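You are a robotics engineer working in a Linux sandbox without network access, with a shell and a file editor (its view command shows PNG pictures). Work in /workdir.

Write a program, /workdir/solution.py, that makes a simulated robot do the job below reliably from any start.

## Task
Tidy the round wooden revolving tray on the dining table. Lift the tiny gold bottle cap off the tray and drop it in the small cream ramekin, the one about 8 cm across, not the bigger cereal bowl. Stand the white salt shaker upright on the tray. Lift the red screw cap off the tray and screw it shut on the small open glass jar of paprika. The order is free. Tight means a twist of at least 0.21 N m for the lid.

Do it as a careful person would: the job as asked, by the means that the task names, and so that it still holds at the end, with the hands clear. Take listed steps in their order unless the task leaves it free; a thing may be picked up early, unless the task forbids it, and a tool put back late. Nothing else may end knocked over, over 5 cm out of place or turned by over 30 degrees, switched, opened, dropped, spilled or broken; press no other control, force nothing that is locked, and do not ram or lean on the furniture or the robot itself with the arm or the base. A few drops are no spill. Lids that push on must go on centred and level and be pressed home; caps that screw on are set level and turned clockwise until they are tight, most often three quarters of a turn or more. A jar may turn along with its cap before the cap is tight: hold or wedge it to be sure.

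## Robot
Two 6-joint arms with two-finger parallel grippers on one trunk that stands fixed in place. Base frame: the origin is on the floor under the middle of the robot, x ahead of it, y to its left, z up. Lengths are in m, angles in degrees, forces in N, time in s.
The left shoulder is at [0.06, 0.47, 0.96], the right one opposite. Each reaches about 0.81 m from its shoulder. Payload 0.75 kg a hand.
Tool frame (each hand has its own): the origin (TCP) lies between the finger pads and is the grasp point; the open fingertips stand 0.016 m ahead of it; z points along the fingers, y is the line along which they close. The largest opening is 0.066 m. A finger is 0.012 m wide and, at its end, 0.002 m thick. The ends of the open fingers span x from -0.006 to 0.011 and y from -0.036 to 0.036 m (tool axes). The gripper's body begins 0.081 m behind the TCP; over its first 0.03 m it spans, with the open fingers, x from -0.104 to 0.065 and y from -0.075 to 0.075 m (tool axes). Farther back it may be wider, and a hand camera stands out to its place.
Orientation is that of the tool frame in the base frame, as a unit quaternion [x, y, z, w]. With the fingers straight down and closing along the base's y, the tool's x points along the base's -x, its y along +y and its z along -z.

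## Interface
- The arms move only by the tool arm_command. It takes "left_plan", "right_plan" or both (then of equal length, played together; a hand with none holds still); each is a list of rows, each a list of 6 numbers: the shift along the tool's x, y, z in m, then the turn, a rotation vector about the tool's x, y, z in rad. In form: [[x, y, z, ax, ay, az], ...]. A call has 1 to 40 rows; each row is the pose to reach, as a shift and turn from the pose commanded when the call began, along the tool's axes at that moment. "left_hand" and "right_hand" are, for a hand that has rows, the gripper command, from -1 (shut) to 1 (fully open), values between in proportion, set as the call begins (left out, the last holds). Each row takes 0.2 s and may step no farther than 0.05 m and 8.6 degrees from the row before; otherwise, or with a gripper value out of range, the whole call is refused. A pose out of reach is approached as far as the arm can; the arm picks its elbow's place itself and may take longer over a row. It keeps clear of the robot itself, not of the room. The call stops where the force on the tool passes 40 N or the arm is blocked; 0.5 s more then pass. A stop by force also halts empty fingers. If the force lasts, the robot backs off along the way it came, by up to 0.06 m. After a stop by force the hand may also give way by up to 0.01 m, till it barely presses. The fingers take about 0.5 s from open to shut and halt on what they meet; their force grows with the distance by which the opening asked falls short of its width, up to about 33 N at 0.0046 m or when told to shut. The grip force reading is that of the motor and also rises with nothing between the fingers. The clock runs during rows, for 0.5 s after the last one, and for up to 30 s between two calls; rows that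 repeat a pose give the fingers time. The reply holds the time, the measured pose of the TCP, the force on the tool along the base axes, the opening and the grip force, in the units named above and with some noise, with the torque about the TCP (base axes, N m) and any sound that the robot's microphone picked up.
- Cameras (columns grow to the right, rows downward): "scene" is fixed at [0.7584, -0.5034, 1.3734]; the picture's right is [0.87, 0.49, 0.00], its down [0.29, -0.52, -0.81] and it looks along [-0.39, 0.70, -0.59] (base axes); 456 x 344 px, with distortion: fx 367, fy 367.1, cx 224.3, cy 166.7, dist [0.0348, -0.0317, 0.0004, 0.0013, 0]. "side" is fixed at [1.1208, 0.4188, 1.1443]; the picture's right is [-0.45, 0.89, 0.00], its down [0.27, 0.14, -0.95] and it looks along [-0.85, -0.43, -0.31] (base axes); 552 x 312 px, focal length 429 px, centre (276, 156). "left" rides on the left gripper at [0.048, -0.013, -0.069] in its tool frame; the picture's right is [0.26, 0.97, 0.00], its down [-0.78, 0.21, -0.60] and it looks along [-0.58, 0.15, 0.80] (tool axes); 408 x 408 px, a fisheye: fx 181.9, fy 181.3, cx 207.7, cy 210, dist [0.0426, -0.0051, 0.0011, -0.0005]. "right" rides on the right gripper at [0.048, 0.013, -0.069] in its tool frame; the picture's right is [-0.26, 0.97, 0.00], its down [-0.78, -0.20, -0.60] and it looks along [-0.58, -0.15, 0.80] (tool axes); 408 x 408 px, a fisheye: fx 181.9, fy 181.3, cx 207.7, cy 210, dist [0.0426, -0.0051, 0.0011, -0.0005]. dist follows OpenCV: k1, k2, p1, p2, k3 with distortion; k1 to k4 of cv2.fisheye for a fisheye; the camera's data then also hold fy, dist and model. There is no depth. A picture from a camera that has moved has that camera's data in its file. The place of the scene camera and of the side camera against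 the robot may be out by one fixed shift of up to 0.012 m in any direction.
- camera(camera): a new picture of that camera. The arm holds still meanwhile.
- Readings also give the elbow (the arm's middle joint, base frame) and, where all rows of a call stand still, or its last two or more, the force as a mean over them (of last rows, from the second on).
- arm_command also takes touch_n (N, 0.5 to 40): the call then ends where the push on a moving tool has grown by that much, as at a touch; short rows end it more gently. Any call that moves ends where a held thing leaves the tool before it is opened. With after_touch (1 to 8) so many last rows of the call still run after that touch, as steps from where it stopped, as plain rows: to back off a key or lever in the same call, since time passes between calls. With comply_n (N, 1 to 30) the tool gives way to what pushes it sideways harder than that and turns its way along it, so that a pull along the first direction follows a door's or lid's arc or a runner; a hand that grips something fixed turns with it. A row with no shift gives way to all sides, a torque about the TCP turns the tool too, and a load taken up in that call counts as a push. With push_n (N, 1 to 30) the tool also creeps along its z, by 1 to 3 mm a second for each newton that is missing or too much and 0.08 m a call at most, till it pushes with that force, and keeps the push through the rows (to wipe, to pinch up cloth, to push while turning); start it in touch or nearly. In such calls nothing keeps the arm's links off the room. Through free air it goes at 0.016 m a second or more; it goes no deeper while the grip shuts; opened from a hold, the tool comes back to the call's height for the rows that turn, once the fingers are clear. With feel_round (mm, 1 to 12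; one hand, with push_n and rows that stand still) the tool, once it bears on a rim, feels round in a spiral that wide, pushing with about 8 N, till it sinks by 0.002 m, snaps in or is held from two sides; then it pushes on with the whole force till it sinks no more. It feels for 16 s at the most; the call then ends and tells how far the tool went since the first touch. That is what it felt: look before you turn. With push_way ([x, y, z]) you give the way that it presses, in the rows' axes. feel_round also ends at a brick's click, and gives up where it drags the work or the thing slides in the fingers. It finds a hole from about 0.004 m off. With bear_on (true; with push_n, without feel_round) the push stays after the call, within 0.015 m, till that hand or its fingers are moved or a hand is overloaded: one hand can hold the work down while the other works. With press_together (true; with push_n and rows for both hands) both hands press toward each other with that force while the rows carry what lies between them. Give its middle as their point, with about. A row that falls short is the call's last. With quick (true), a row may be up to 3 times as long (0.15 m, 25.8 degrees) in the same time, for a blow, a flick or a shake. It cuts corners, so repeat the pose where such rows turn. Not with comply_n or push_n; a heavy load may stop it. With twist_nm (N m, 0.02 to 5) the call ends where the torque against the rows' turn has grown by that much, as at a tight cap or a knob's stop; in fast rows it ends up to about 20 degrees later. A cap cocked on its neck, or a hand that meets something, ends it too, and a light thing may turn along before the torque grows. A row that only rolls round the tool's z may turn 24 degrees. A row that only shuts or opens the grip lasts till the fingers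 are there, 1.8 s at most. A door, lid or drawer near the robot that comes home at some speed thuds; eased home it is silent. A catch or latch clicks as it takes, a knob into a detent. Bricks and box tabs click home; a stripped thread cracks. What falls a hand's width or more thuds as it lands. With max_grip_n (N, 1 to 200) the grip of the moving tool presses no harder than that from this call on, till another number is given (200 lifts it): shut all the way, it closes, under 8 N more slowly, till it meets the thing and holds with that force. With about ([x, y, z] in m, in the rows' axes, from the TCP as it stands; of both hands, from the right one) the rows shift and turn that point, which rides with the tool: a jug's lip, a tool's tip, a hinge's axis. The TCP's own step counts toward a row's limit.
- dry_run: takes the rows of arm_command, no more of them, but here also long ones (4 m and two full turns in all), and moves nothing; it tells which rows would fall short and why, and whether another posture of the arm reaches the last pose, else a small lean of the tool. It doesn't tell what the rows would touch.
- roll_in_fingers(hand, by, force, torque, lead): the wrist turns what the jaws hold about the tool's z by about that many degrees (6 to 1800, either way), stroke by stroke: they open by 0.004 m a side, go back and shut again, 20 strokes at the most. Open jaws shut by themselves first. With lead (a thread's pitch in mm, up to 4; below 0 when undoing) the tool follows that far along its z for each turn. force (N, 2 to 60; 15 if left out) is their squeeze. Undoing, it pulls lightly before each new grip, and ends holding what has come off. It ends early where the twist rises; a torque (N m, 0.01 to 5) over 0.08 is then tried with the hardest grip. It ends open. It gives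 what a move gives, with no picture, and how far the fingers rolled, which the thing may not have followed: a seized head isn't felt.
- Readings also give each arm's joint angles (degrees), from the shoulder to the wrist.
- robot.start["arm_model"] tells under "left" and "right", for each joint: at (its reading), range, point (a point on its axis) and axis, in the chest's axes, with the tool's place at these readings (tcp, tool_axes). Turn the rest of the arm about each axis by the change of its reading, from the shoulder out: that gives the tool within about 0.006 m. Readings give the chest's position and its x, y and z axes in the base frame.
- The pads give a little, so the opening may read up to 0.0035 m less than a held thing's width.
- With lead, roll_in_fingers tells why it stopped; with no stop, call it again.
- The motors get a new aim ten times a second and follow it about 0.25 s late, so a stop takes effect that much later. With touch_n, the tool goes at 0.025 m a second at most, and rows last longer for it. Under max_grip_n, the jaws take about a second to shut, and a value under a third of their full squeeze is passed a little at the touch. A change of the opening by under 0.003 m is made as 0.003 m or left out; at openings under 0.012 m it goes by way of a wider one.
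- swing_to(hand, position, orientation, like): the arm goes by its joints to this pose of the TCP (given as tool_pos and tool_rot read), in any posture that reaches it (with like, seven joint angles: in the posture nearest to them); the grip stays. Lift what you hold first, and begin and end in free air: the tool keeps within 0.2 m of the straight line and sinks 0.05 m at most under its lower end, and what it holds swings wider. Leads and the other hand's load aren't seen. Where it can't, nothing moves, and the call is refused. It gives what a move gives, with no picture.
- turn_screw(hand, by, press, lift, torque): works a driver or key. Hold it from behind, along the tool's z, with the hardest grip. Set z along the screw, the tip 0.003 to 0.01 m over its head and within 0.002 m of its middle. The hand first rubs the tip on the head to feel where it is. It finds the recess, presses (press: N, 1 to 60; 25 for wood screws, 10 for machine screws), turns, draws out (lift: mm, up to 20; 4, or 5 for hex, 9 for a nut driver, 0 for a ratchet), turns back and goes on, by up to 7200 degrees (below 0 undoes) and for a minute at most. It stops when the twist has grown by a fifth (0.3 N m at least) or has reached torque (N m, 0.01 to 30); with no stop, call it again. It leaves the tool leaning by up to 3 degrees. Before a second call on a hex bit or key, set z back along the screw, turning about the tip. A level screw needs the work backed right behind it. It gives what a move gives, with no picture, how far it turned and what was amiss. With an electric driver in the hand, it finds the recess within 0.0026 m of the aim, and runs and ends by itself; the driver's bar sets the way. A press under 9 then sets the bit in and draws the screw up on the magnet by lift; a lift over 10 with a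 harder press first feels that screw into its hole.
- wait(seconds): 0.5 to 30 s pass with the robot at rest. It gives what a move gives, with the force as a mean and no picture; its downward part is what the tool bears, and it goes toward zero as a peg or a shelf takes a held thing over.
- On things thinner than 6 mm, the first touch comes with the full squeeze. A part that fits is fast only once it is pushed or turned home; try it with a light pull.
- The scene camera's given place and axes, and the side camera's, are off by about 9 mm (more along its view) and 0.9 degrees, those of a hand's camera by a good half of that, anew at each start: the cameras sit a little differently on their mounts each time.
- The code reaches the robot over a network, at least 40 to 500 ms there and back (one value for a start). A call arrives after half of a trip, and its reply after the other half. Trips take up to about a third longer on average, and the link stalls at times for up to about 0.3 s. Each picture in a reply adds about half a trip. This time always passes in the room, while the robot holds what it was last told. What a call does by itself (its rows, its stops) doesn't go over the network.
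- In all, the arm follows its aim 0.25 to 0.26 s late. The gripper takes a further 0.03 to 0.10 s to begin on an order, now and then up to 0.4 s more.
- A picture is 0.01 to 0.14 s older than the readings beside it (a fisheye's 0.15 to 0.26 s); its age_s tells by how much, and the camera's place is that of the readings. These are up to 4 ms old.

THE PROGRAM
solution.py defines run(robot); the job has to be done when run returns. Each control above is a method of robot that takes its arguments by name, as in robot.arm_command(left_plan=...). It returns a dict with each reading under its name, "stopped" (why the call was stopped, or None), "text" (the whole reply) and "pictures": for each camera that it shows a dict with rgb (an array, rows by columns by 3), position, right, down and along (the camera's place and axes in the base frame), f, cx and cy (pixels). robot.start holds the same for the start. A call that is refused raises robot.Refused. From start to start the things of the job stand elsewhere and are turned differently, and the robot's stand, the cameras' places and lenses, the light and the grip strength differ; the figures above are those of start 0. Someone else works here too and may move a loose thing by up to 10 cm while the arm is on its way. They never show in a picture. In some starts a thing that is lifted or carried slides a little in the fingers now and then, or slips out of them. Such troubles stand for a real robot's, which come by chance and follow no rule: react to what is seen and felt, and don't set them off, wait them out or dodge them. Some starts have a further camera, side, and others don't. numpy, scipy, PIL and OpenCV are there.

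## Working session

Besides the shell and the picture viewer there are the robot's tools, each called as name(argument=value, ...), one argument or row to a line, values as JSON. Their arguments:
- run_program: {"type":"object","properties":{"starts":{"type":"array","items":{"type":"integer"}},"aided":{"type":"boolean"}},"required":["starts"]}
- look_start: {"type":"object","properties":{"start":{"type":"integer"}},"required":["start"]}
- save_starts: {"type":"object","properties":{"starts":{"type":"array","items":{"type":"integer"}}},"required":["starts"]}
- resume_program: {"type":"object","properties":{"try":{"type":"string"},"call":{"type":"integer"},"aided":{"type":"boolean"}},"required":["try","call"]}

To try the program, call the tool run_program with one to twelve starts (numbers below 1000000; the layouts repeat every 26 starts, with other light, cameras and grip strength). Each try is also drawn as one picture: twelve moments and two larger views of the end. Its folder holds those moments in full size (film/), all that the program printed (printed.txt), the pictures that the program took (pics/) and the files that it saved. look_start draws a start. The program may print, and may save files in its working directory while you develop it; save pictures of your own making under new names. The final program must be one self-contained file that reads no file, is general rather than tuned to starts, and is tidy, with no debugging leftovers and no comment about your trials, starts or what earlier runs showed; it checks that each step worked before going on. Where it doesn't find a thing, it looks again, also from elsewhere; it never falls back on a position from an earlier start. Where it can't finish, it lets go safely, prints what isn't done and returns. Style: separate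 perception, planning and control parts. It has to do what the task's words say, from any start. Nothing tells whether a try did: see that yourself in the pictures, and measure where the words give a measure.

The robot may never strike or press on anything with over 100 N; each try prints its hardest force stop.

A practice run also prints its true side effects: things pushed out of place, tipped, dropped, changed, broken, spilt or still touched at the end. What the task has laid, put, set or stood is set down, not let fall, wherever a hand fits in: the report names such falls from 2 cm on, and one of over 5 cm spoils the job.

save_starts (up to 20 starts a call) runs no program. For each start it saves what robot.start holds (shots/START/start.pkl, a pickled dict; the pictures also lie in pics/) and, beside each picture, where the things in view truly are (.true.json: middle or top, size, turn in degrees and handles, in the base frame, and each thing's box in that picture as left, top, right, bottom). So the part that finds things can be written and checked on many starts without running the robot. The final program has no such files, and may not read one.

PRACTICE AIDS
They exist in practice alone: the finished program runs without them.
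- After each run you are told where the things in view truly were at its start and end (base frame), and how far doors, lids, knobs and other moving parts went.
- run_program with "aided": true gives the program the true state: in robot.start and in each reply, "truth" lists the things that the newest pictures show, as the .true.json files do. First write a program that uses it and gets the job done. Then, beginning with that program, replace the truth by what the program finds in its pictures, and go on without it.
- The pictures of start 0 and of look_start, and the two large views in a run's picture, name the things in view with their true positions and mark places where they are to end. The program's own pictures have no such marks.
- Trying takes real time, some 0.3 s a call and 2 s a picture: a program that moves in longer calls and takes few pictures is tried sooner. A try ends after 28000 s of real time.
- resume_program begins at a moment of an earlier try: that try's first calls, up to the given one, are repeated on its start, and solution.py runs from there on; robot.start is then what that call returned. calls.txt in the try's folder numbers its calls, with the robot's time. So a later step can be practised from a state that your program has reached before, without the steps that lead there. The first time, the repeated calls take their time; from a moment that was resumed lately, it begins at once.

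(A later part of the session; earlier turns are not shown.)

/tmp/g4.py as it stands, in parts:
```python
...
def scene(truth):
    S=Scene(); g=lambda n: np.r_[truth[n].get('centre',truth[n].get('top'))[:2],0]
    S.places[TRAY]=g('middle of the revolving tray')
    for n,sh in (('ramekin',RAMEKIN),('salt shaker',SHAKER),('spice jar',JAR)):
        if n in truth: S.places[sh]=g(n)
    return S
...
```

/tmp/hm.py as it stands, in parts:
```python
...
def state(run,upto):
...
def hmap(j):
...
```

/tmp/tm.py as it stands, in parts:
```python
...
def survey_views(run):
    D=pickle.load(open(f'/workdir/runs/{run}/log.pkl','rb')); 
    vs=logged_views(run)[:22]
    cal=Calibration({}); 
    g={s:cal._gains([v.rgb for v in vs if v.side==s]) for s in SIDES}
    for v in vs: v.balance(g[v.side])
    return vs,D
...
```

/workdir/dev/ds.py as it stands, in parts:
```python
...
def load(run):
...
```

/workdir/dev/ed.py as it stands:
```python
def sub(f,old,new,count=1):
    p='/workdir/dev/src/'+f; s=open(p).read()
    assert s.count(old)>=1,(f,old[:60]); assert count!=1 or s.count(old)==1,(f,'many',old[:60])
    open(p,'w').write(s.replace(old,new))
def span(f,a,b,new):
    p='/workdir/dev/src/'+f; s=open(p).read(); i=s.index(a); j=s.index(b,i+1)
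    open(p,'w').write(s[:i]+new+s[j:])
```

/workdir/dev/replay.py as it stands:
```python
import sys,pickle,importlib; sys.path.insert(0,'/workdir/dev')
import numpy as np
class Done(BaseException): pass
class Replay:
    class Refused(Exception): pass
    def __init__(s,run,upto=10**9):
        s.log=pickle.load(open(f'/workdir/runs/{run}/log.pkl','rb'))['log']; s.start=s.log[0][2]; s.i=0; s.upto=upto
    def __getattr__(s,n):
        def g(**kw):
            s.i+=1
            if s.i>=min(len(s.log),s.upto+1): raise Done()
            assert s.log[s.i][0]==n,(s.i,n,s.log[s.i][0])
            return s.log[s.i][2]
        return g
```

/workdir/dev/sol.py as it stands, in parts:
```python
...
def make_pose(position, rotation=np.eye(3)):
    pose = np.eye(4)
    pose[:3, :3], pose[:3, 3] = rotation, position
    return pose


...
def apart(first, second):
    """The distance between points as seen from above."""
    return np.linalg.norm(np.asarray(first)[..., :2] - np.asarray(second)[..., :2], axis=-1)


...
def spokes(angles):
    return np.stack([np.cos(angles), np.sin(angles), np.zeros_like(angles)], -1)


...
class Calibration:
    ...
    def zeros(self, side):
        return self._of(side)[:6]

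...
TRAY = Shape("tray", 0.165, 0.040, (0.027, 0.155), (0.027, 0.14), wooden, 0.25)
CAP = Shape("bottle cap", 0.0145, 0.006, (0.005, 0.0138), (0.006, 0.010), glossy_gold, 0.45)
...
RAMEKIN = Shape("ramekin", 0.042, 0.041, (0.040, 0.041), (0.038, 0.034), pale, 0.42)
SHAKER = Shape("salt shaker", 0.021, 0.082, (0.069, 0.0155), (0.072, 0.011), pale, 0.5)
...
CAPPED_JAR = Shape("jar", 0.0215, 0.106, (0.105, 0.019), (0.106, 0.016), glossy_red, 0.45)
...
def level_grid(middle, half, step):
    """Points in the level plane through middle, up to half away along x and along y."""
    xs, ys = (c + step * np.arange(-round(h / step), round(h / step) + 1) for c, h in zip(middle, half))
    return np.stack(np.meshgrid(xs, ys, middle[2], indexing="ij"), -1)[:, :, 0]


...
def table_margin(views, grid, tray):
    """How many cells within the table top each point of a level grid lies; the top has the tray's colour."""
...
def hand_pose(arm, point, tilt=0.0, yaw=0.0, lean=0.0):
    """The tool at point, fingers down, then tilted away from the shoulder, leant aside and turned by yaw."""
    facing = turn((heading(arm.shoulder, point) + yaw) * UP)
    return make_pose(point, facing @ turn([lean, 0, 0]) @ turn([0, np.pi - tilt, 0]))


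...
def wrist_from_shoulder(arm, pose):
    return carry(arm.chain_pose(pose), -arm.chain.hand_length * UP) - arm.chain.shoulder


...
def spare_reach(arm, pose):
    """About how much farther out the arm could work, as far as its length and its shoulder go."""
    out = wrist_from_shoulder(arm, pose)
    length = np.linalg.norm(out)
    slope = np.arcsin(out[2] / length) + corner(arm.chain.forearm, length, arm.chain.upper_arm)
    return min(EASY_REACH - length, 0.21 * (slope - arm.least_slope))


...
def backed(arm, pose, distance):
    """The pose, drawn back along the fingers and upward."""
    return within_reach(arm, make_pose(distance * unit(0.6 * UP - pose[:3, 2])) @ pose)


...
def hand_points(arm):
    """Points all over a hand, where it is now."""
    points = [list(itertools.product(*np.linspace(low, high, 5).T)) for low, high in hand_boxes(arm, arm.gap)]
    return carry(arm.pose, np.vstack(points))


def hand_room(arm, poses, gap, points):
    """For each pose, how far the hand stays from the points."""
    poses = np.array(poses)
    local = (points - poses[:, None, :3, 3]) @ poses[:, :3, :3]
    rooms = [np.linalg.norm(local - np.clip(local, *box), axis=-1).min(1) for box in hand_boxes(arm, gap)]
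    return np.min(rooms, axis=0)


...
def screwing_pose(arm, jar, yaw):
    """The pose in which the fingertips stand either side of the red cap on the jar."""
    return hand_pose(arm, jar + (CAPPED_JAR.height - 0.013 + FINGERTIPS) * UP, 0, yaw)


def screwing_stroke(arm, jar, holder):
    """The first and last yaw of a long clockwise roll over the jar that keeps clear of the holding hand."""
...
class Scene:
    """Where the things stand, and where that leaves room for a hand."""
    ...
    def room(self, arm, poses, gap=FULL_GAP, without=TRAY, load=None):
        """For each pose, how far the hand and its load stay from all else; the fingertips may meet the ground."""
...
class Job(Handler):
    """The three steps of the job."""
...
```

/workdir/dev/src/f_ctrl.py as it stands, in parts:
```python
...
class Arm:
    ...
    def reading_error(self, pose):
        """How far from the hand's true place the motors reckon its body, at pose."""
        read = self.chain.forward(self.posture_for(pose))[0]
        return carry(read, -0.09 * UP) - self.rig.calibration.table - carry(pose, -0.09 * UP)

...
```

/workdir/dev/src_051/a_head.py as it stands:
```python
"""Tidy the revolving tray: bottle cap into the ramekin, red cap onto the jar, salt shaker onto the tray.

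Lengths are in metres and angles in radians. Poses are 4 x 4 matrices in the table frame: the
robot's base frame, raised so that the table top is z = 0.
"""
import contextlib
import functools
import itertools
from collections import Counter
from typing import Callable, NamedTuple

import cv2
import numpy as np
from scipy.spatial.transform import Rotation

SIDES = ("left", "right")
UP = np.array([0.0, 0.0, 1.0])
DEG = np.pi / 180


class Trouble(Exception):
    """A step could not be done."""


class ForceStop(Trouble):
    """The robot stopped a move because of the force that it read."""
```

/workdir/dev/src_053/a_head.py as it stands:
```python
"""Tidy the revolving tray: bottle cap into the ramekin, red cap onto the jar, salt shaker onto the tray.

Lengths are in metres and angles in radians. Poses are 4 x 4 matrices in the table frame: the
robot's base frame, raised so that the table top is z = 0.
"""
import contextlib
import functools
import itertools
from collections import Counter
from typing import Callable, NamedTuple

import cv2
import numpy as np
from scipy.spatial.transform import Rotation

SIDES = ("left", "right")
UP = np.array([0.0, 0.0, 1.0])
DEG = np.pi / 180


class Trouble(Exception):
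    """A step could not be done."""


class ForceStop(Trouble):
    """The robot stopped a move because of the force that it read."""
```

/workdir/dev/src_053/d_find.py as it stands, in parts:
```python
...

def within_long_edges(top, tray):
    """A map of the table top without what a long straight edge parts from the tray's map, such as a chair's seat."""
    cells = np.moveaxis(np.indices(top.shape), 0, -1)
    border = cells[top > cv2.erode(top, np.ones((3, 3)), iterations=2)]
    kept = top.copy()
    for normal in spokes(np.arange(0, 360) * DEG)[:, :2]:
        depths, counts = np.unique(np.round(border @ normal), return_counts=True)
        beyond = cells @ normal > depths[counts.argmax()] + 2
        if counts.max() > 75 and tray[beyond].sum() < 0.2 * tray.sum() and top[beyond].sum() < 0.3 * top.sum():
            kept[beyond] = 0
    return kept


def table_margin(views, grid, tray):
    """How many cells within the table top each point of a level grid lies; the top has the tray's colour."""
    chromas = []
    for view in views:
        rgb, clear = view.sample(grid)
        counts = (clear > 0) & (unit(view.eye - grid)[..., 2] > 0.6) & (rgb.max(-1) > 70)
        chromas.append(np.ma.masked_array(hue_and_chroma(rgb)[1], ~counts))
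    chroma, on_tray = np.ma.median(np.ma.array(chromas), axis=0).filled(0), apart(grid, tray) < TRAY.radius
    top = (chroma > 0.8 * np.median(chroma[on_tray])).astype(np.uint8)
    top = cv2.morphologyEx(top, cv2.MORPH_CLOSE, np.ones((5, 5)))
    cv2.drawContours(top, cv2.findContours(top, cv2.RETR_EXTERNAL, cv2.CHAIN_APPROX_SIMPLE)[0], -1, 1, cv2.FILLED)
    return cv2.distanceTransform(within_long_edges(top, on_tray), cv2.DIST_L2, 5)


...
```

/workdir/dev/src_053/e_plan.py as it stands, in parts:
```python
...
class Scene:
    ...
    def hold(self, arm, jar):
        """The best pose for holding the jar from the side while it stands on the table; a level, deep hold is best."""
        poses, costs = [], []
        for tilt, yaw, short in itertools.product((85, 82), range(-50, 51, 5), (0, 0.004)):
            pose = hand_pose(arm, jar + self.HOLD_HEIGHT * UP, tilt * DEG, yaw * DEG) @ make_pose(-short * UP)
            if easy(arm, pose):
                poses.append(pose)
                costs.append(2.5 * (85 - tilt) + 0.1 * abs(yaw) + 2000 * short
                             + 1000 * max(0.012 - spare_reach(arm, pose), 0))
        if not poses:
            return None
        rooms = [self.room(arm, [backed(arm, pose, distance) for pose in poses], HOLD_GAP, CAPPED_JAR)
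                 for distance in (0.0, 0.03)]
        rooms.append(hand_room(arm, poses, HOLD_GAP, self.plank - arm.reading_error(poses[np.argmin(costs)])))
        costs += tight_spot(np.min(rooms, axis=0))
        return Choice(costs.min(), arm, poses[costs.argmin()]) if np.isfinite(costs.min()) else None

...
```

View /tmp/v1.png

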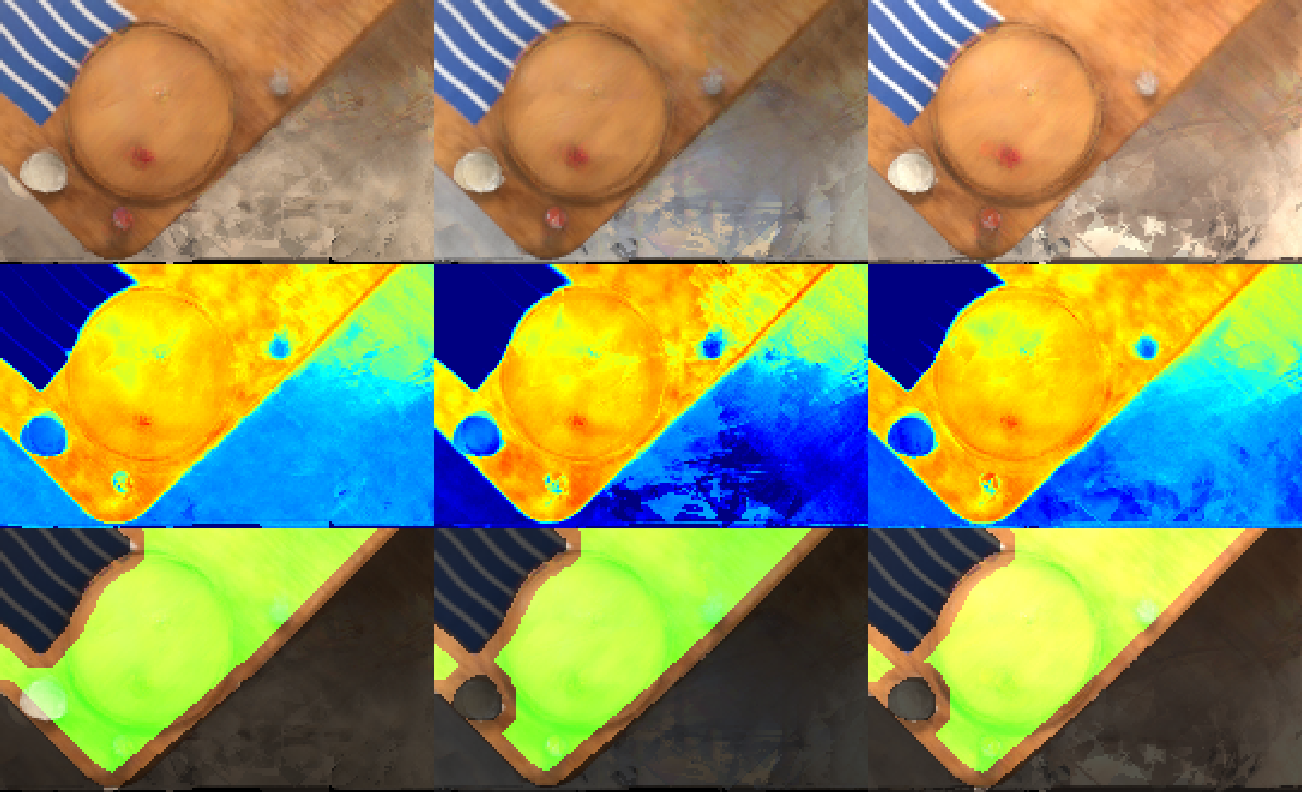

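```bash
cd /workdir/runs; for r in 04[0-9]_start* 05[0-9]_start*; do [ -f $r/trace.txt ] || continue; s=${r##*start}; case $s in *.*) continue;; esac; o=$(grep -o "= station([0-9]*) -> .*" $r/trace.txt | head -4 | sed -E 's/= station\([0-9]+\) -> //; s/Choice//; s/right/r/; s/left/l/' | tr '\n' ' '); [ -n "$o" ] && printf "%02d %s %s\n" $((s%26)) $r "$o"; done | sort | awk '{print}' | cut -c1-110
```

```text
00 041_start208 (7 r t85 y-10) 
00 048_start234 (7 r t85 y-10) 
01 041_start209 (6 r t85 y5) 
01 048_start235 (6 r t85 y5) 
02 041_start210 (35 r t85 y30) (9 r t85 y30) 
02 048_start236 (35 r t85 y25) (10 r t85 y25) 
03 041_start211 (6 l t85 y-0) 
03 045_start211 (6 l t85 y-0) 
03 048_start237 (6 l t85 y-0) 
04 041_start212 (6 r t85 y-0) 
04 048_start238 (6 r t85 y-0) 
05 041_start213 (8 r t82 y-0) 
05 048_start239 (8 r t82 y-0) 
05 053_start239 (8 r t82 y-0) 
06 041_start214 (29 l t85 y15) (7 l t85 y15) 
06 053_start240 (29 l t85 y25) (8 l t85 y25) 
07 041_start215 (8 r t85 y20) 
07 045_start215 (8 r t85 y20) 
07 053_start215 (8 r t85 y20) 
07 053_start241 (8 r t85 y20) 
08 053_start242 (8 r t85 y25) 
09 053_start243 (23 r t85 y5) (7 r t85 y5) 
09 054_start243 (24 r t85 y5) (10 r t85 y-0) 
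10 040_start166 (54 r t85 y35) (28 r t85 y35) 
10 040_start192 (54 r t85 y35) (27 r t85 y35) 
10 045_start166 (54 r t85 y35) (28 r t85 y35) 
10 045_start192 (58 r t85 y35) (34 r t85 y35) 
10 053_start244 (56 r t82 y35) (33 r t82 y35) 
11 048_start11 (31 r t85 y10) (10 r t85 y5) 
11 054_start245 (31 r t85 y15) (8 r t85 y15) 
12 040_start194 (22 r t85 y15) (7 r t85 y15) 
12 054_start246 (22 r t85 y15) (7 r t85 y15) 
13 040_start195 (7 r t85 y-10) 
13 054_start247 (6 r t85 y-5) 
14 040_start196 (6 r t85 y-0) 
14 054_start248 (6 r t85 y-0) 
15 040_start197 (42 r t85 y20) (26 r t85 y20) 
15 054_start249 (42 r t85 y20) (27 r t85 y15) 
16 040_start198 (17 r t82 y15) 
16 054_start250 (17 r t82 y15) 
17 040_start199 (7 r t85 y10) 
17 054_start251 (7 r t85 y10) 
18 040_start200 (11 r t82 y-0) 
18 045_start226 (12 r t82 y-0) 
18 053_start226 (11 r t82 y-0) 
18 054_start252 (11 r t82 y-0) 
19 040_start201 (25 r t85 y-10) (7 r t85 y-10) 
19 045_start175 (25 r t85 y-20) (10 r t82 y-20) 
19 045_start227 (25 r t85 y-15) 
19 053_start175 (25 r t85 y-15) 
19 054_start253 (25 r t85 y-10) (7 r t85 y-15) 
20 040_start202 (35 r t85 y30) (13 r t85 y30) 
20 045_start176 (35 r t85 y30) (10 r t85 y30) 
20 045_start228 (35 r t85 y30) (10 r t82 y30) 
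20 053_start228 (35 r t85 y30) (12 r t82 y30) 
20 054_start254 (34 r t85 y30) (9 r t85 y30) 
21 040_start203 (49 r t85 y15) (27 r t85 y10) 
21 045_start229 (59 l t85 y-0) 
21 047_start229 (61 r t82 y15) (43 r t82 y10) 
21 048_start229 (62 r t82 y15) (39 r t82 y15) 
21 054_start255 (74 r t82 y10) (55 r t82 y10) None None 
22 041_start204 (40 r t85 y30) (9 r t85 y25) 
22 045_start230 (40 r t85 y30) (9 r t85 y25) 
22 048_start1010 (40 r t85 y30) (10 r t82 y30) 
23 041_start205 (43 r t85 y30) (17 r t85 y30) 
23 048_start231 (44 r t85 y30) (19 r t85 y30) 
24 041_start206 (26 r t85 y20) 
24 045_start180 (26 r t85 y20) 
24 048_start232 (26 r t85 y20) 
24 053_start180 (26 r t85 y15) 
24 053_start232 (26 r t85 y20) 
25 041_start207 (23 r t85 y30) (9 r t85 y30) 
25 048_start233 (23 r t85 y30) (9 r t85 y30) 
```

```bash
cd /workdir/dev; cp -r src src_054; cat ed.py; cat > /tmp/e1.py <<'EOF'
from ed import *
sub('e_plan.py','itertools.product((85, 82), range(-50, 51, 5), (0, 0.004))','itertools.product((85, 82), range(-50, 51, 2), (0, 0.004))')
EOF
PYTHONPATH=/workdir/dev python3 /tmp/e1.py; ./build.sh; cat > /tmp/hm2.py <<'EOF'
import sys,pickle,time; sys.path.insert(0,'/workdir/dev'); sys.path.insert(0,'/tmp')
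from hm import *
def quick(run):
    D=pickle.load(open('/tmp/st_%s.pkl'%run,'rb'))
    r=Replay(run); j=Job(r); c=j.rig.calibration; c.values=D['values']; c.level_errors=D['level']; c.length_errors=D['length']
    sh={s.name:s for s in (TRAY,CAP,RAMEKIN,SHAKER,CAPPED_JAR)}
    j.scene.places={sh[k]:v for k,v in D['places'].items()}; j.scene.standing_room=D['room']
    return j
if __name__=='__main__':
    j=quick(sys.argv[1]); t=time.time(); hmap(j); print(time.time()-t)
EOF
python3 /tmp/hm2.py 054_start255
```

```text
def sub(f,old,new,count=1):
    p='/workdir/dev/src/'+f; s=open(p).read()
    assert s.count(old)>=1,(f,old[:60]); assert count!=1 or s.count(old)==1,(f,'many',old[:60])
    open(p,'w').write(s.replace(old,new))
def span(f,a,b,new):
    p='/workdir/dev/src/'+f; s=open(p).read(); i=s.index(a); j=s.index(b,i+1)
    open(p,'w').write(s[:i]+new+s[j:])
      32 31 30 29 28 27 26 25 24 23 22 21 20 19 18 17 16 15 14 13 12 11 10  9
0.36   #  #  #  #  #  #  #  #  #  #  #  #  #  #  #  #  #  #  #  #  #  #  #  #
0.35   #  #  #  #  #  #  #  #  #  #  #  #  #  #  #  #  #  #  #  #  #  #  #  #
0.34   #  #  #  #  #  #  #  #  #  #  #  #  #  #  #  #  #  #  #  #  #  #  #- 5
0.33   #  #  #  #  #  #  #  #  #  #  #  #  #  #  #  #  #  #  #  #  #  #- 5- 5
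0.32   #  #  #  #  #  #  #  #  #  #  #  #  #  #  #  #  #  #  #  #  #- 5- 5- 5
0.31   #  #  #  #  #  #  #  #  #  #  #  #  #  #  #  #  #  #  #  #- 5- 5- 5- 5
0.30   #  #  #  #  #  #  #  #  #  #  #  #  #  #  #  #  #  #- 5- 6- 6- 6- 6- 6
0.29   #  #  #  #  #  #  #  #  #  #  #  #  #  #  #  #- 6- 6- 6- 6- 6- 6- 6- 6
0.28   .  .  .  #  #  #  #  #  #  #  #  #  #  #-13- 9- 6- 6- 6- 6- 6- 6- 6- 7
0.27   .  .  .  .  .  .  .  .-38-32-25-25-24-17-10- 7- 7- 7- 7- 7- 7- 7- 7- 7
0.26   .  .  .  .  .  .  .   -44-34-27-25-22-15- 7- 7- 7- 7- 7- 7- 7- 7- 8- 8
0.25   .  .  .  .  .  .      -60-40-31-23-14- 8- 8- 8- 8- 8- 8- 8- 8- 8- 8- 8
0.24   .  .  .  .               -56-36-23-14-10- 8- 8- 8- 8- 8- 9- 9- 9- 9- 9
0.23   .  .  .                     -59-42-29-24-18-14-10-10-10-10-10-10-10-10
0.22   .  .                              -50-44-41-34-34-34-34-34-34-34-34-34
0.21   #  #  #  #  #  #  #  #  #  #  #  #  #  #  #  #  #  #  #  #  #  #  #  #
15.116892099380493
```

```bash
cd /workdir/dev; cat > /tmp/hm3.py <<'EOF'
import sys; sys.path.insert(0,'/tmp')
from hm2 import *
j=quick(sys.argv[1]); S=j.scene; arm=j.rig.arms['right']
for jar in ([0.27,0.25,0],[0.27,0.24,0],[0.27,0.23,0],[0.256,0.30,0],[0.275,0.27,0]):
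  jar=np.array(jar); print(jar*1000)
  for h in (0.067,0.072):
   for tilt in (85,82,79,76):
    for short in (0,0.004,0.008):
        P=[hand_pose(arm,jar+h*UP,tilt*DEG,y*DEG)@make_pose(-short*UP) for y in range(0,24,2)]
        sp=np.array([spare_reach(arm,p) for p in P])
        r=np.min([S.room(arm,[backed(arm,p,d) for p in P],HOLD_GAP,CAPPED_JAR) for d in (0,0.03)],0)
        pl=hand_room(arm,P,HOLD_GAP,S.plank-arm.reading_error(P[5]))
        m=np.minimum(np.minimum(sp,r),pl); k=m.argmax()
        if short==0.004 or tilt==82: print('  h%.0f t%d s%.0f y%2d reach %5.1f (len %5.1f) room %5.1f plank %5.1f'%(h*1000,tilt,short*1000,2*k,sp[k]*1000,1000*(EASY_REACH-np.linalg.norm(wrist_from_shoulder(arm,P[k]))),r[k]*1000,pl[k]*1000))
EOF
python3 /tmp/hm3.py 054_start255
```

```text
[270. 250.   0.]
  h67 t85 s4 y 0 reach  -2.2 (len  16.3) room   0.0 plank   0.0
  h67 t82 s0 y 0 reach  -0.8 (len  13.4) room   0.0 plank   0.0
  h67 t82 s4 y 0 reach   2.8 (len  17.4) room   0.0 plank   0.0
  h67 t82 s8 y10 reach   2.9 (len  17.3) room   1.7 plank   2.6
  h67 t79 s4 y10 reach   3.8 (len  13.8) room   2.6 plank   3.4
  h67 t76 s4 y12 reach   5.9 (len  11.7) room   8.3 plank   6.8
  h72 t85 s4 y 0 reach   0.6 (len  17.4) room   0.0 plank   0.0
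  h72 t82 s0 y 0 reach   2.0 (len  14.4) room   0.0 plank   0.0
  h72 t82 s4 y10 reach   2.2 (len  14.4) room   2.4 plank   2.9
  h72 t82 s8 y12 reach   4.1 (len  16.5) room   6.1 plank   6.4
  h72 t79 s4 y12 reach   4.9 (len  13.0) room   8.3 plank   6.6
  h72 t76 s4 y12 reach   8.5 (len  12.5) room   8.3 plank   6.8
[270. 240.   0.]
  h67 t85 s4 y10 reach   2.0 (len  21.6) room   1.9 plank   2.0
  h67 t82 s0 y12 reach   2.3 (len  17.2) room   5.8 plank   6.0
  h67 t82 s4 y12 reach   5.6 (len  21.0) room   6.0 plank   5.9
  h67 t82 s8 y14 reach   7.1 (len  22.7) room   6.9 plank   9.1
  h67 t79 s4 y14 reach   8.4 (len  19.4) room   8.0 plank   9.7
  h67 t76 s4 y16 reach  10.3 (len  16.8) room  10.0 plank  13.5
  h72 t85 s4 y12 reach   3.4 (len  20.9) room   6.0 plank   5.8
  h72 t82 s0 y12 reach   5.1 (len  18.2) room   6.4 plank   6.4
  h72 t82 s4 y14 reach   6.7 (len  19.9) room  10.3 plank   9.6
  h72 t82 s8 y14 reach   9.9 (len  23.7) room  10.3 plank   9.2
  h72 t79 s4 y14 reach  11.1 (len  20.3) room  11.6 plank   9.8
  h72 t76 s4 y16 reach  12.9 (len  17.6) room  15.0 plank  13.5
[270. 230.   0.]
  h67 t85 s4 y12 reach   7.5 (len  29.1) room   4.4 plank   5.3
  h67 t82 s0 y16 reach   6.3 (len  22.1) room   5.8 plank  12.7
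  h67 t82 s4 y14 reach  11.1 (len  28.3) room   6.2 plank   9.1
  h67 t82 s8 y18 reach  10.2 (len  26.8) room   7.0 plank  15.8
  h67 t79 s4 y14 reach  15.6 (len  28.8) room   8.4 plank   9.2
  h67 t76 s4 y16 reach  17.7 (len  26.2) room  10.2 plank  13.0
  h72 t85 s4 y14 reach   8.8 (len  28.1) room   9.1 plank   9.0
  h72 t82 s0 y14 reach  10.8 (len  25.5) room  10.2 plank   9.1
  h72 t82 s4 y16 reach  12.0 (len  26.9) room  11.0 plank  12.7
  h72 t82 s8 y18 reach  12.9 (len  27.8) room  11.8 plank  15.9
  h72 t79 s4 y18 reach  14.4 (len  24.6) room  13.0 plank  16.0
  h72 t76 s4 y20 reach  16.0 (len  21.4) room  15.0 plank  19.2
[256. 300.   0.]
  h67 t85 s4 y 0 reach -64.4 (len -27.2) room   0.0 plank   0.0
  h67 t82 s0 y22 reach -74.5 (len -48.7) room   0.0 plank  12.8
  h67 t82 s4 y 0 reach -56.7 (len -26.3) room   0.0 plank   0.0
  h67 t82 s8 y 0 reach -45.2 (len -22.3) room   0.0 plank   0.0
  h67 t79 s4 y 0 reach -52.2 (len -26.1) room   0.0 plank   0.0
  h67 t76 s4 y 0 reach -50.5 (len -26.6) room   0.0 plank   0.0
  h72 t85 s4 y 0 reach -58.4 (len -26.2) room   0.0 plank   0.0
  h72 t82 s0 y22 reach -72.8 (len -47.7) room   0.0 plank  12.5
  h72 t82 s4 y 0 reach -51.7 (len -25.3) room   0.0 plank   0.0
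  h72 t82 s8 y 0 reach -41.4 (len -21.3) room   0.0 plank   0.0
  h72 t79 s4 y 0 reach -47.6 (len -25.2) room   0.0 plank   0.0
  h72 t76 s4 y 0 reach -45.9 (len -25.8) room   0.0 plank   0.0
[275. 270.   0.]
  h67 t85 s4 y 0 reach -21.3 (len  -3.8) room   0.0 plank   0.0
  h67 t82 s0 y 0 reach -21.0 (len  -6.7) room   0.0 plank   0.0
  h67 t82 s4 y 0 reach -16.2 (len  -2.7) room   0.0 plank   0.0
  h67 t82 s8 y 0 reach -11.7 (len   1.2) room   0.0 plank   0.0
  h67 t79 s4 y 0 reach -12.0 (len  -2.5) room   0.0 plank   0.0
  h67 t76 s4 y 0 reach  -8.6 (len  -2.9) room   0.0 plank   0.0
  h72 t85 s4 y 0 reach -18.3 (len  -2.7) room   0.0 plank   0.0
  h72 t82 s0 y 0 reach -18.0 (len  -5.8) room   0.0 plank   0.0
  h72 t82 s4 y 0 reach -13.3 (len  -1.8) room   0.0 plank   0.0
  h72 t82 s8 y 0 reach  -8.9 (len   2.2) room   0.0 plank   0.0
  h72 t79 s4 y 0 reach  -9.1 (len  -1.6) room   0.0 plank   0.0
  h72 t76 s4 y 0 reach  -5.9 (len  -2.1) room   0.0 plank   0.0
```

```bash
cd /workdir/dev; grep -n "^JAR\|^CAPPED_JAR\|^LID" -A1 src/d_find.py; cat > /tmp/hm4.py <<'EOF'
import sys; sys.path.insert(0,'/tmp')
from hm2 import *
j=quick(sys.argv[1]); S=j.scene; arm=j.rig.arms['right']; L=j.rig.arms['left']
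class Held:
    def __init__(s,p): s.pose=p; s.side='right'; s.gap=0.041
jar=np.array([0.27,0.245,0])
for h in (0.067,0.071):
  for tilt in (85,82,79,76):
    for short in (0,0.004):
        H=Held(hand_pose(arm,jar+h*UP,tilt*DEG,12*DEG)@make_pose(-short*UP))
        a,b=screwing_stroke(L,jar,H); pts=hand_points(H); ys=np.arange(b,a+0.01,5*DEG)
        P=[screwing_pose(L,jar,y) for y in ys]
        print(h,tilt,short,'%.0f..%.0f'%(a/DEG,b/DEG),'room high %.1f all %.1f'%(1000*hand_room(L,P,SCREW_GAP,pts[pts[:,2]>0.12]).min(),1000*hand_room(L,P,SCREW_GAP,pts).min()))
EOF
python3 /tmp/hm4.py 054_start255; cd ../runs; grep -h "screwing_stroke" 05[34]*/trace.txt | sed 's/.*->//' | sort | uniq -c; ../dev/tr.sh 048_start229 108 150 130 | grep -v "^\[.*cam"
```

```text
58:LID = Shape("red cap", 0.0195, 0.018, (0.017, 0.019), (0.018, 0.015), glossy_red, 0.45)
59-RAMEKIN = Shape("ramekin", 0.042, 0.041, (0.040, 0.041), (0.038, 0.034), pale, 0.42)
--
62:JAR = Shape("jar", 0.0215, 0.1005, (0.099, 0.0165), (0.050, 0.012), red, 0.24)
63:CAPPED_JAR = Shape("jar", 0.0215, 0.106, (0.105, 0.019), (0.106, 0.016), glossy_red, 0.45)
64-TRAY_FLOOR = 0.027
0.067 85 0 160..80 room high 17.4 all 0.0
0.067 85 0.004 160..-160 room high 13.1 all 2.8
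0.067 82 0 160..80 room high 11.5 all 0.0
0.067 82 0.004 160..90 room high 15.8 all 1.5
0.067 79 0 160..80 room high 5.8 all 0.0
0.067 79 0.004 160..80 room high 9.5 all 0.3
0.067 76 0 160..100 room high 0.4 all 0.2
0.067 76 0.004 160..100 room high 3.3 all 0.3
0.071 85 0 160..90 room high 17.8 all 0.0
0.071 85 0.004 160..80 room high 19.3 all 0.0
0.071 82 0 160..90 room high 11.9 all 0.0
0.071 82 0.004 160..90 room high 15.8 all 0.0
0.071 79 0 160..80 room high 5.8 all 0.0
0.071 79 0.004 160..80 room high 9.5 all 0.0
0.071 76 0 160..100 room high 0.4 all 0.0
0.071 76 0.004 160..100 room high 3.3 all 0.0
      1  (-0.524 -2.269)
      2  (2.443 0.698)
      1  (2.618 0.873)
      8  (2.793 -2.793)
      3  (2.793 1.047)
      3  (2.793 1.222)
      4  (2.793 1.571)
      1  (2.793 1.745)
[108 172.0s] arm5 l p[270.9 239.5 125.2] t0 y7 l0 F[1 1 -11] T-0.03 g66.0 
= station(20) -> Choice(39 right t82 y15)
> flank_jar(Choice(39 right t82 y15))
[109 174.0s] arm4 l p[270.5 238.9 146.4] t0 y7 l0 F[0 0 -10] T-0.03 g66.0 
[110 176.8s] arm10 l p[310.3 455.4 332.8] t1 y0 l-1 F[2 0 -8] T-0.06 g66.0 
[111 178.1s] arm3 l p[309.3 468.1 328.1] t-0 y-0 l-1 F[1 1 5] T-0.04 g66.0 
[112 180.2s] swi {'hand': 'right'} r p[534.5 -222.1 288.8] t47 y-5 l-7 F[-12 -8 -2] T-0.08 g66.0 
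[113 182.4s] swi {'hand': 'right'} r p[270.7 167.6 217.7] t81 y16 l0 F[-6 -14 5] T0.05 g66.0 
[114 183.7s] arm2 {h: 0.82} r p[269.5 168. 216.8] t81 y16 l0 F[-6 -13 5] T-0.01 g59.8 
[115 185.9s] arm7 r p[261.8 169.4 99.3] t80 y17 l0 F[-4 -13 9] T0.05 g59.8 
= lid_from_beside([271.6 238.3 89.5]) -> [-1.5 3.5 -2. ]
[117 188.3s] arm4 r p[264.7 194.7 92.1] t81 y16 l-0 F[-6 -17 9] T0.05 g59.8 
= lid_from_beside([271.6 238.3 89.5]) -> [0. 1. 1.]
[119 190.4s] arm3 r p[267.1 203. 90.2] t82 y16 l-0 F[-7 -18 8] T0.02 g59.8 
[120 191.8s] arm3 r p[269. 217.1 80.2] t82 y16 l-0 F[-7 -20 8] T-0.04 g59.8 
[121 193.1s] arm3 r p[269.3 225.9 73.2] t82 y16 l-0 F[-6 -21 9] T-0.03 g59.8 
[122 194.5s] arm3 r p[269.4 234.6 65.6] t82 y15 l0 F[-6 -22 11] T-0.03 g59.8 
= flank_jar -> True
[123 195.6s] arm1 r p[268.2 234.8 65.3] t82 y16 l-0 F[-1 -4 4] T0.03 g59.8 
[124 197.1s] arm2 {h: -1.0} r p[267.2 235.2 65.6] t82 y16 l-0 F[-5 -13 6] T-0.03 g39.8 
= hold_jar -> right
> screw(left right)
= screwing_stroke(left [271.6 238.3 0. ] right) -> (2.793 1.571)
[125 202.0s] arm21 l p[272. 237.2 157.6] t0 y160 l-0 F[0 1 6] T-0.00 g66.0 
[126 203.4s] arm3 l p[271.3 236.4 149.6] t-0 y160 l0 F[0 -2 7] T-0.08 g66.0 
[127 204.5s] arm2 {h: 0.64} l p[271.1 236.4 148.8] t0 y160 l0 F[-3 2 4] T-0.00 g54.1 
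> grip_lid_on_jar(left 2.793)
[129 206.4s] arm4 l p[263.4 240.5 126.8] t-0 y160 l-0 F[2 0 7] T0.11 g54.1 
[130 207.8s] arm3 l p[263.7 239.9 117.3] t0 y160 l-0 F[1 -2 7] T-0.10 g54.1 
[131 209.1s] arm3 l p[263.9 241. 109.9] t-0 y160 l0 F[0 -2 7] T-0.02 g54.1 
[132 210.9s] arm2 {h: -1.0} l p[264.9 241.3 109.4] t-0 y160 l0 F[-1 1 6] T0.02 g37.4 
[133 211.9s] arm1 l p[265. 241.2 109.3] t-0 y160 l0 F[0 1 20] T-0.01 g37.4 
[134 213.2s] arm2 l p[265.2 241.3 109. ] t-0 y144 l-0 F[3 -1 22] T-0.03 g37.4 
[135 214.3s] arm2 l p[265.2 241.3 109. ] t-0 y128 l-0 F[-1 0 18] T-0.02 g37.4 
[136 215.4s] arm2 l p[265.5 241.4 108.9] t-0 y112 l-0 F[-1 1 18] T-0.06 g37.4 
[137 216.6s] arm2 l p[265.4 241.4 108.8] t-0 y96 l-1 F[-1 1 18] T-0.02 g37.4 
> let_lid_go(left 2.793)
[138 217.6s] arm1 l p[265.3 241.5 108.9] t-0 y96 l-0 F[-3 1 -4] T0.03 g37.4 
[139 218.9s] arm2 {h: 0.64} l p[265.4 241.4 108.9] t-0 y96 l-1 F[4 -5 0] T0.07 g54.4 
[140 220.5s] arm4 l p[265.4 242.5 133.4] t-0 y96 l-1 F[0 0 -10] T0.07 g54.4 
[141 223.2s] arm10 l p[263.7 240.5 144.4] t-0 y160 l-0 F[0 2 -9] T0.02 g54.4 
> grip_lid_on_jar(left 2.793)
[143 224.9s] arm3 l p[264.7 241.2 125.6] t0 y160 l-0 F[0 -2 7] T-0.12 g54.4 
[144 226.2s] arm3 l p[264.6 240.5 116.5] t-0 y160 l0 F[1 0 7] T-0.04 g54.4 
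[145 227.6s] arm3 l p[264.8 241.1 109. ] t-0 y160 l-0 F[2 0 7] T0.02 g54.4 
[146 228.9s] arm2 {h: -1.0} l p[264.9 241.4 108.8] t-0 y160 l-0 F[-1 4 8] T-0.01 g37.7 
[147 229.8s] arm1 l p[265.1 241.3 108.7] t-0 y160 l-0 F[-2 4 23] T-0.02 g37.7 
[148 231.0s] arm2 l p[265.3 241.4 108.5] t-0 y145 l-0 F[1 2 25] T0.09 g37.7 
[149 232.1s] arm2 l p[265.4 241.4 108.4] t-0 y128 l-0 F[0 2 21] T-0.03 g37.7 
[150 233.2s] arm2 l p[265.5 241.4 108.2] t-0 y113 l-1 F[-3 7 18] T0.12 g37.7 
```

```bash
cd /workdir/dev; cat > /tmp/tm2.py <<'EOF'
import sys; sys.path.insert(0,'/tmp')
from tm import *
import glob
for lay in map(int,sys.argv[1:]):
  for run in sorted(r.split('/')[-1] for r in glob.glob('/workdir/runs/0[45]*_start*')):
    if '.' in run or int(run.split('start')[1])%26!=lay: continue
    try: vs,D=survey_views(run)
    except Exception as e: continue
    if len(vs)<22 or D['log'][0][2]['time']>0: continue
    tray=D['places']['tray']
    for v in vs:
        if 'middle of the revolving tray' in v.truth: t=v.truth['middle of the revolving tray']; tray=np.r_[t.get('centre',t.get('top'))[:2],0]
    grid=level_grid(Scene.MIDDLE,Scene.HALF,0.005); m=0.005*table_margin(vs,grid,tray)
    near=(m>0.015)&(m<0.04)&(apart(grid,tray)<0.24)
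    d=(grid-tray)@np.array([-0.707,-0.707,0]); ok=near&(d>0.1)&(np.abs((grid-tray)@np.array([0.707,-0.707,0]))<0.13)
    e=(d+m)[ok]
    print(lay,run,'edge from tray centre: %.1f (%.1f..%.1f)'%(1000*np.median(e),1000*e.min(),1000*e.max()) if len(e) else '-')
EOF
python3 /tmp/tm2.py 21 10 15 20 22 23; python3 - <<'EOF'
import json,glob
f=glob.glob('/workdir/shots/21/pics/*scene.true.json')[0]
d=json.load(open(f)); print([t['name'] for t in (d if isinstance(d,list) else d.get('things',d))][:40])
EOF
```

```text
21 040_start203 edge from tray centre: 192.1 (181.8..197.7)
21 045_start229 edge from tray centre: 192.0 (181.8..199.7)
21 047_start229 edge from tray centre: 188.9 (177.8..197.7)
21 048_start229 edge from tray centre: 188.9 (177.8..196.1)
21 054_start255 edge from tray centre: 188.9 (177.8..199.7)
10 040_start166 edge from tray centre: 195.5 (188.4..199.7)
10 040_start192 edge from tray centre: 195.5 (184.9..199.7)
10 045_start166 edge from tray centre: 195.5 (188.4..199.7)
10 045_start192 edge from tray centre: 195.5 (184.9..199.7)
10 053_start244 edge from tray centre: 192.6 (184.9..197.7)
15 040_start197 edge from tray centre: 190.3 (180.6..195.4)
15 054_start249 edge from tray centre: 191.7 (180.6..197.0)
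20 040_start202 edge from tray centre: 194.9 (187.7..197.0)
20 045_start176 edge from tray centre: 194.8 (180.6..199.0)
20 045_start228 edge from tray centre: 195.3 (187.7..199.0)
20 053_start228 edge from tray centre: 195.4 (184.2..199.0)
20 054_start254 edge from tray centre: 194.9 (184.2..199.0)
22 041_start204 edge from tray centre: 189.1 (179.2..192.6)
22 045_start230 edge from tray centre: 191.7 (179.2..196.1)
22 048_start1010 edge from tray centre: 194.1 (184.9..199.1)
23 041_start205 edge from tray centre: 195.2 (187.7..199.0)
23 047_start231 edge from tray centre: 195.2 (187.7..199.0)
23 048_start231 edge from tray centre: 195.2 (187.7..199.0)
['bottle cap', 'ramekin', 'salt shaker', 'middle of the revolving tray', 'spice jar', 'lid', 'revolving tray top']
```

```bash
cd /workdir/dev; cat > /tmp/hm5.py <<'EOF'
import sys; sys.path.insert(0,'/tmp')
from hm import *
import tm
box={}
f=sol.within_long_edges
def g(top,tray):
    k=f(top,tray); box['a']=(top,k,tray); return k
sol.within_long_edges=g
j=state(sys.argv[1],47)
top,k,tray=box['a']; pickle.dump(box['a'],open('/tmp/top.pkl','wb'))
im=np.dstack([top*255,k*255,tray*120]).astype(np.uint8)
cv2.imwrite('/tmp/v1.png',cv2.resize(im[::-1,::-1],None,fx=4,fy=4,interpolation=cv2.INTER_NEAREST))
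EOF
rm -f /tmp/v1.png; python3 /tmp/hm5.py 054_start255
```

```text
(no output)
```

View /tmp/v1.png

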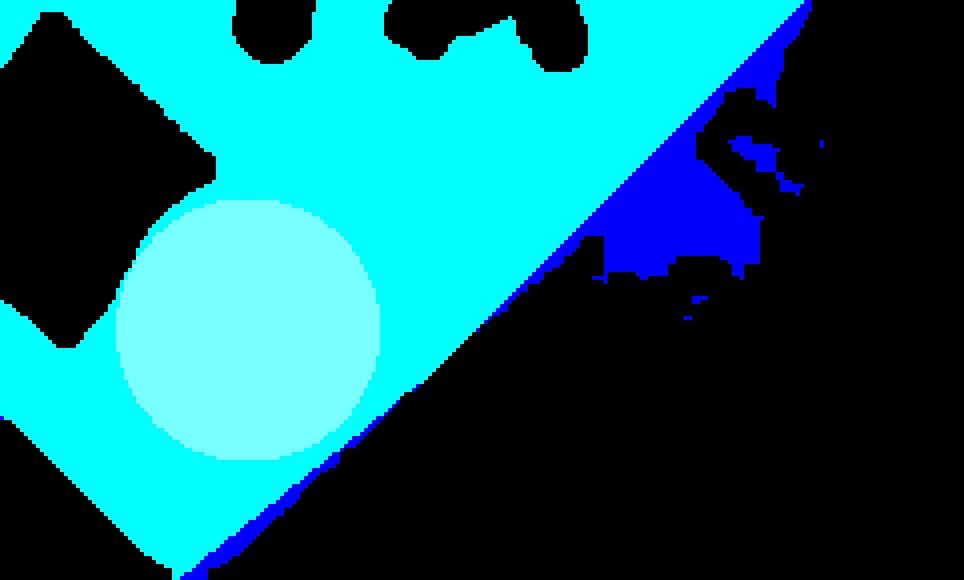

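```bash
cd /workdir/dev; cat > /tmp/e2.py <<'EOF'
from ed import *
span('d_find.py','def within_long_edges','def table_margin','''def within_long_edges(top, tray):
    """A map of the table top without what a long straight edge parts from the tray's map, such as a chair's seat."""
    cells = np.moveaxis(np.indices(top.shape), 0, -1)
    border = cells[top > cv2.erode(top, np.ones((3, 3)), iterations=2)]
    normals, kept = spokes(np.arange(0, 360, 0.5) * DEG)[:, :2], top.copy()
    depths, lengths = np.array([Counter(np.round(border @ normal)).most_common(1)[0] for normal in normals]).T
    for k in np.flatnonzero((lengths > 75) & (lengths == maximum_filter1d(lengths, 41, mode="wrap"))):
        beyond = cells @ normals[k] > depths[k] + 2
        if tray[beyond].sum() < 0.2 * tray.sum() and top[beyond].sum() < 0.3 * top.sum():
            kept[beyond] = 0
    return kept


''')
sub('a_head.py','from scipy.spatial.transform','from scipy.ndimage import maximum_filter1d\nfrom scipy.spatial.transform')
EOF
PYTHONPATH=/workdir/dev python3 /tmp/e2.py; ./build.sh; cat > /tmp/tm3.py <<'EOF'
import sys; sys.path.insert(0,'/tmp')
from tm import *
import glob,os,sol
if not os.path.exists('/tmp/tops.pkl'):
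    T={}
    for run in sorted(r.split('/')[-1] for r in glob.glob('/workdir/runs/05[34]_start*')+glob.glob('/workdir/runs/04[018]_start*')):
        if '.' in run: continue
        try: vs,D=survey_views(run)
        except Exception as e: continue
        if len(vs)<22 or D['log'][0][2]['time']>0: continue
        tray=D['places']['tray']
        for v in vs:
            if 'middle of the revolving tray' in v.truth: t=v.truth['middle of the revolving tray']; tray=np.r_[t.get('centre',t.get('top'))[:2],0]
        f=sol.within_long_edges
        def g(top,tr): T[run]=(top,tr); return top
        sol.within_long_edges=g; sol.table_margin(vs,level_grid(Scene.MIDDLE,Scene.HALF,0.005),tray); sol.within_long_edges=f
    pickle.dump(T,open('/tmp/tops.pkl','wb'))
T=pickle.load(open('/tmp/tops.pkl','rb'))
def old(top, tray):
    cells = np.moveaxis(np.indices(top.shape), 0, -1)
    border = cells[top > cv2.erode(top, np.ones((3, 3)), iterations=2)]
    kept = top.copy()
    for normal in spokes(np.arange(0, 360) * DEG)[:, :2]:
        depths, counts = np.unique(np.round(border @ normal), return_counts=True)
        beyond = cells @ normal > depths[counts.argmax()] + 2
        if counts.max() > 75 and tray[beyond].sum() < 0.2 * tray.sum() and top[beyond].sum() < 0.3 * top.sum():
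            kept[beyond] = 0
    return kept
out=[]
for run in sorted(T,key=lambda r:int(r.split('start')[1])%26):
    top,tray=T[run]; a=old(top,tray); b=sol.within_long_edges(top,tray)
    im=np.zeros(top.shape+(3,),np.uint8); im[top>0]=(255,0,0); im[(a>0)&(b>0)]=(160,160,160); im[(a==0)&(b>0)]=(0,0,255); im[(a>0)&(b==0)]=(0,255,0); im[tray]//=2
    im=cv2.resize(im[::-1,::-1],None,fx=0.8,fy=0.8,interpolation=cv2.INTER_NEAREST).copy(); cv2.putText(im,'%d'%(int(run.split('start')[1])%26),(150,105),0,0.5,(255,255,255),1); out.append(im)
while len(out)%8: out.append(out[0]*0)
cv2.imwrite('/tmp/v1.png',np.vstack([np.hstack(out[i:i+8]) for i in range(0,len(out),8)])); print(len(T))
EOF
rm -f /tmp/v1.png /tmp/tops.pkl; python3 /tmp/tm3.py
```

```text
60
```

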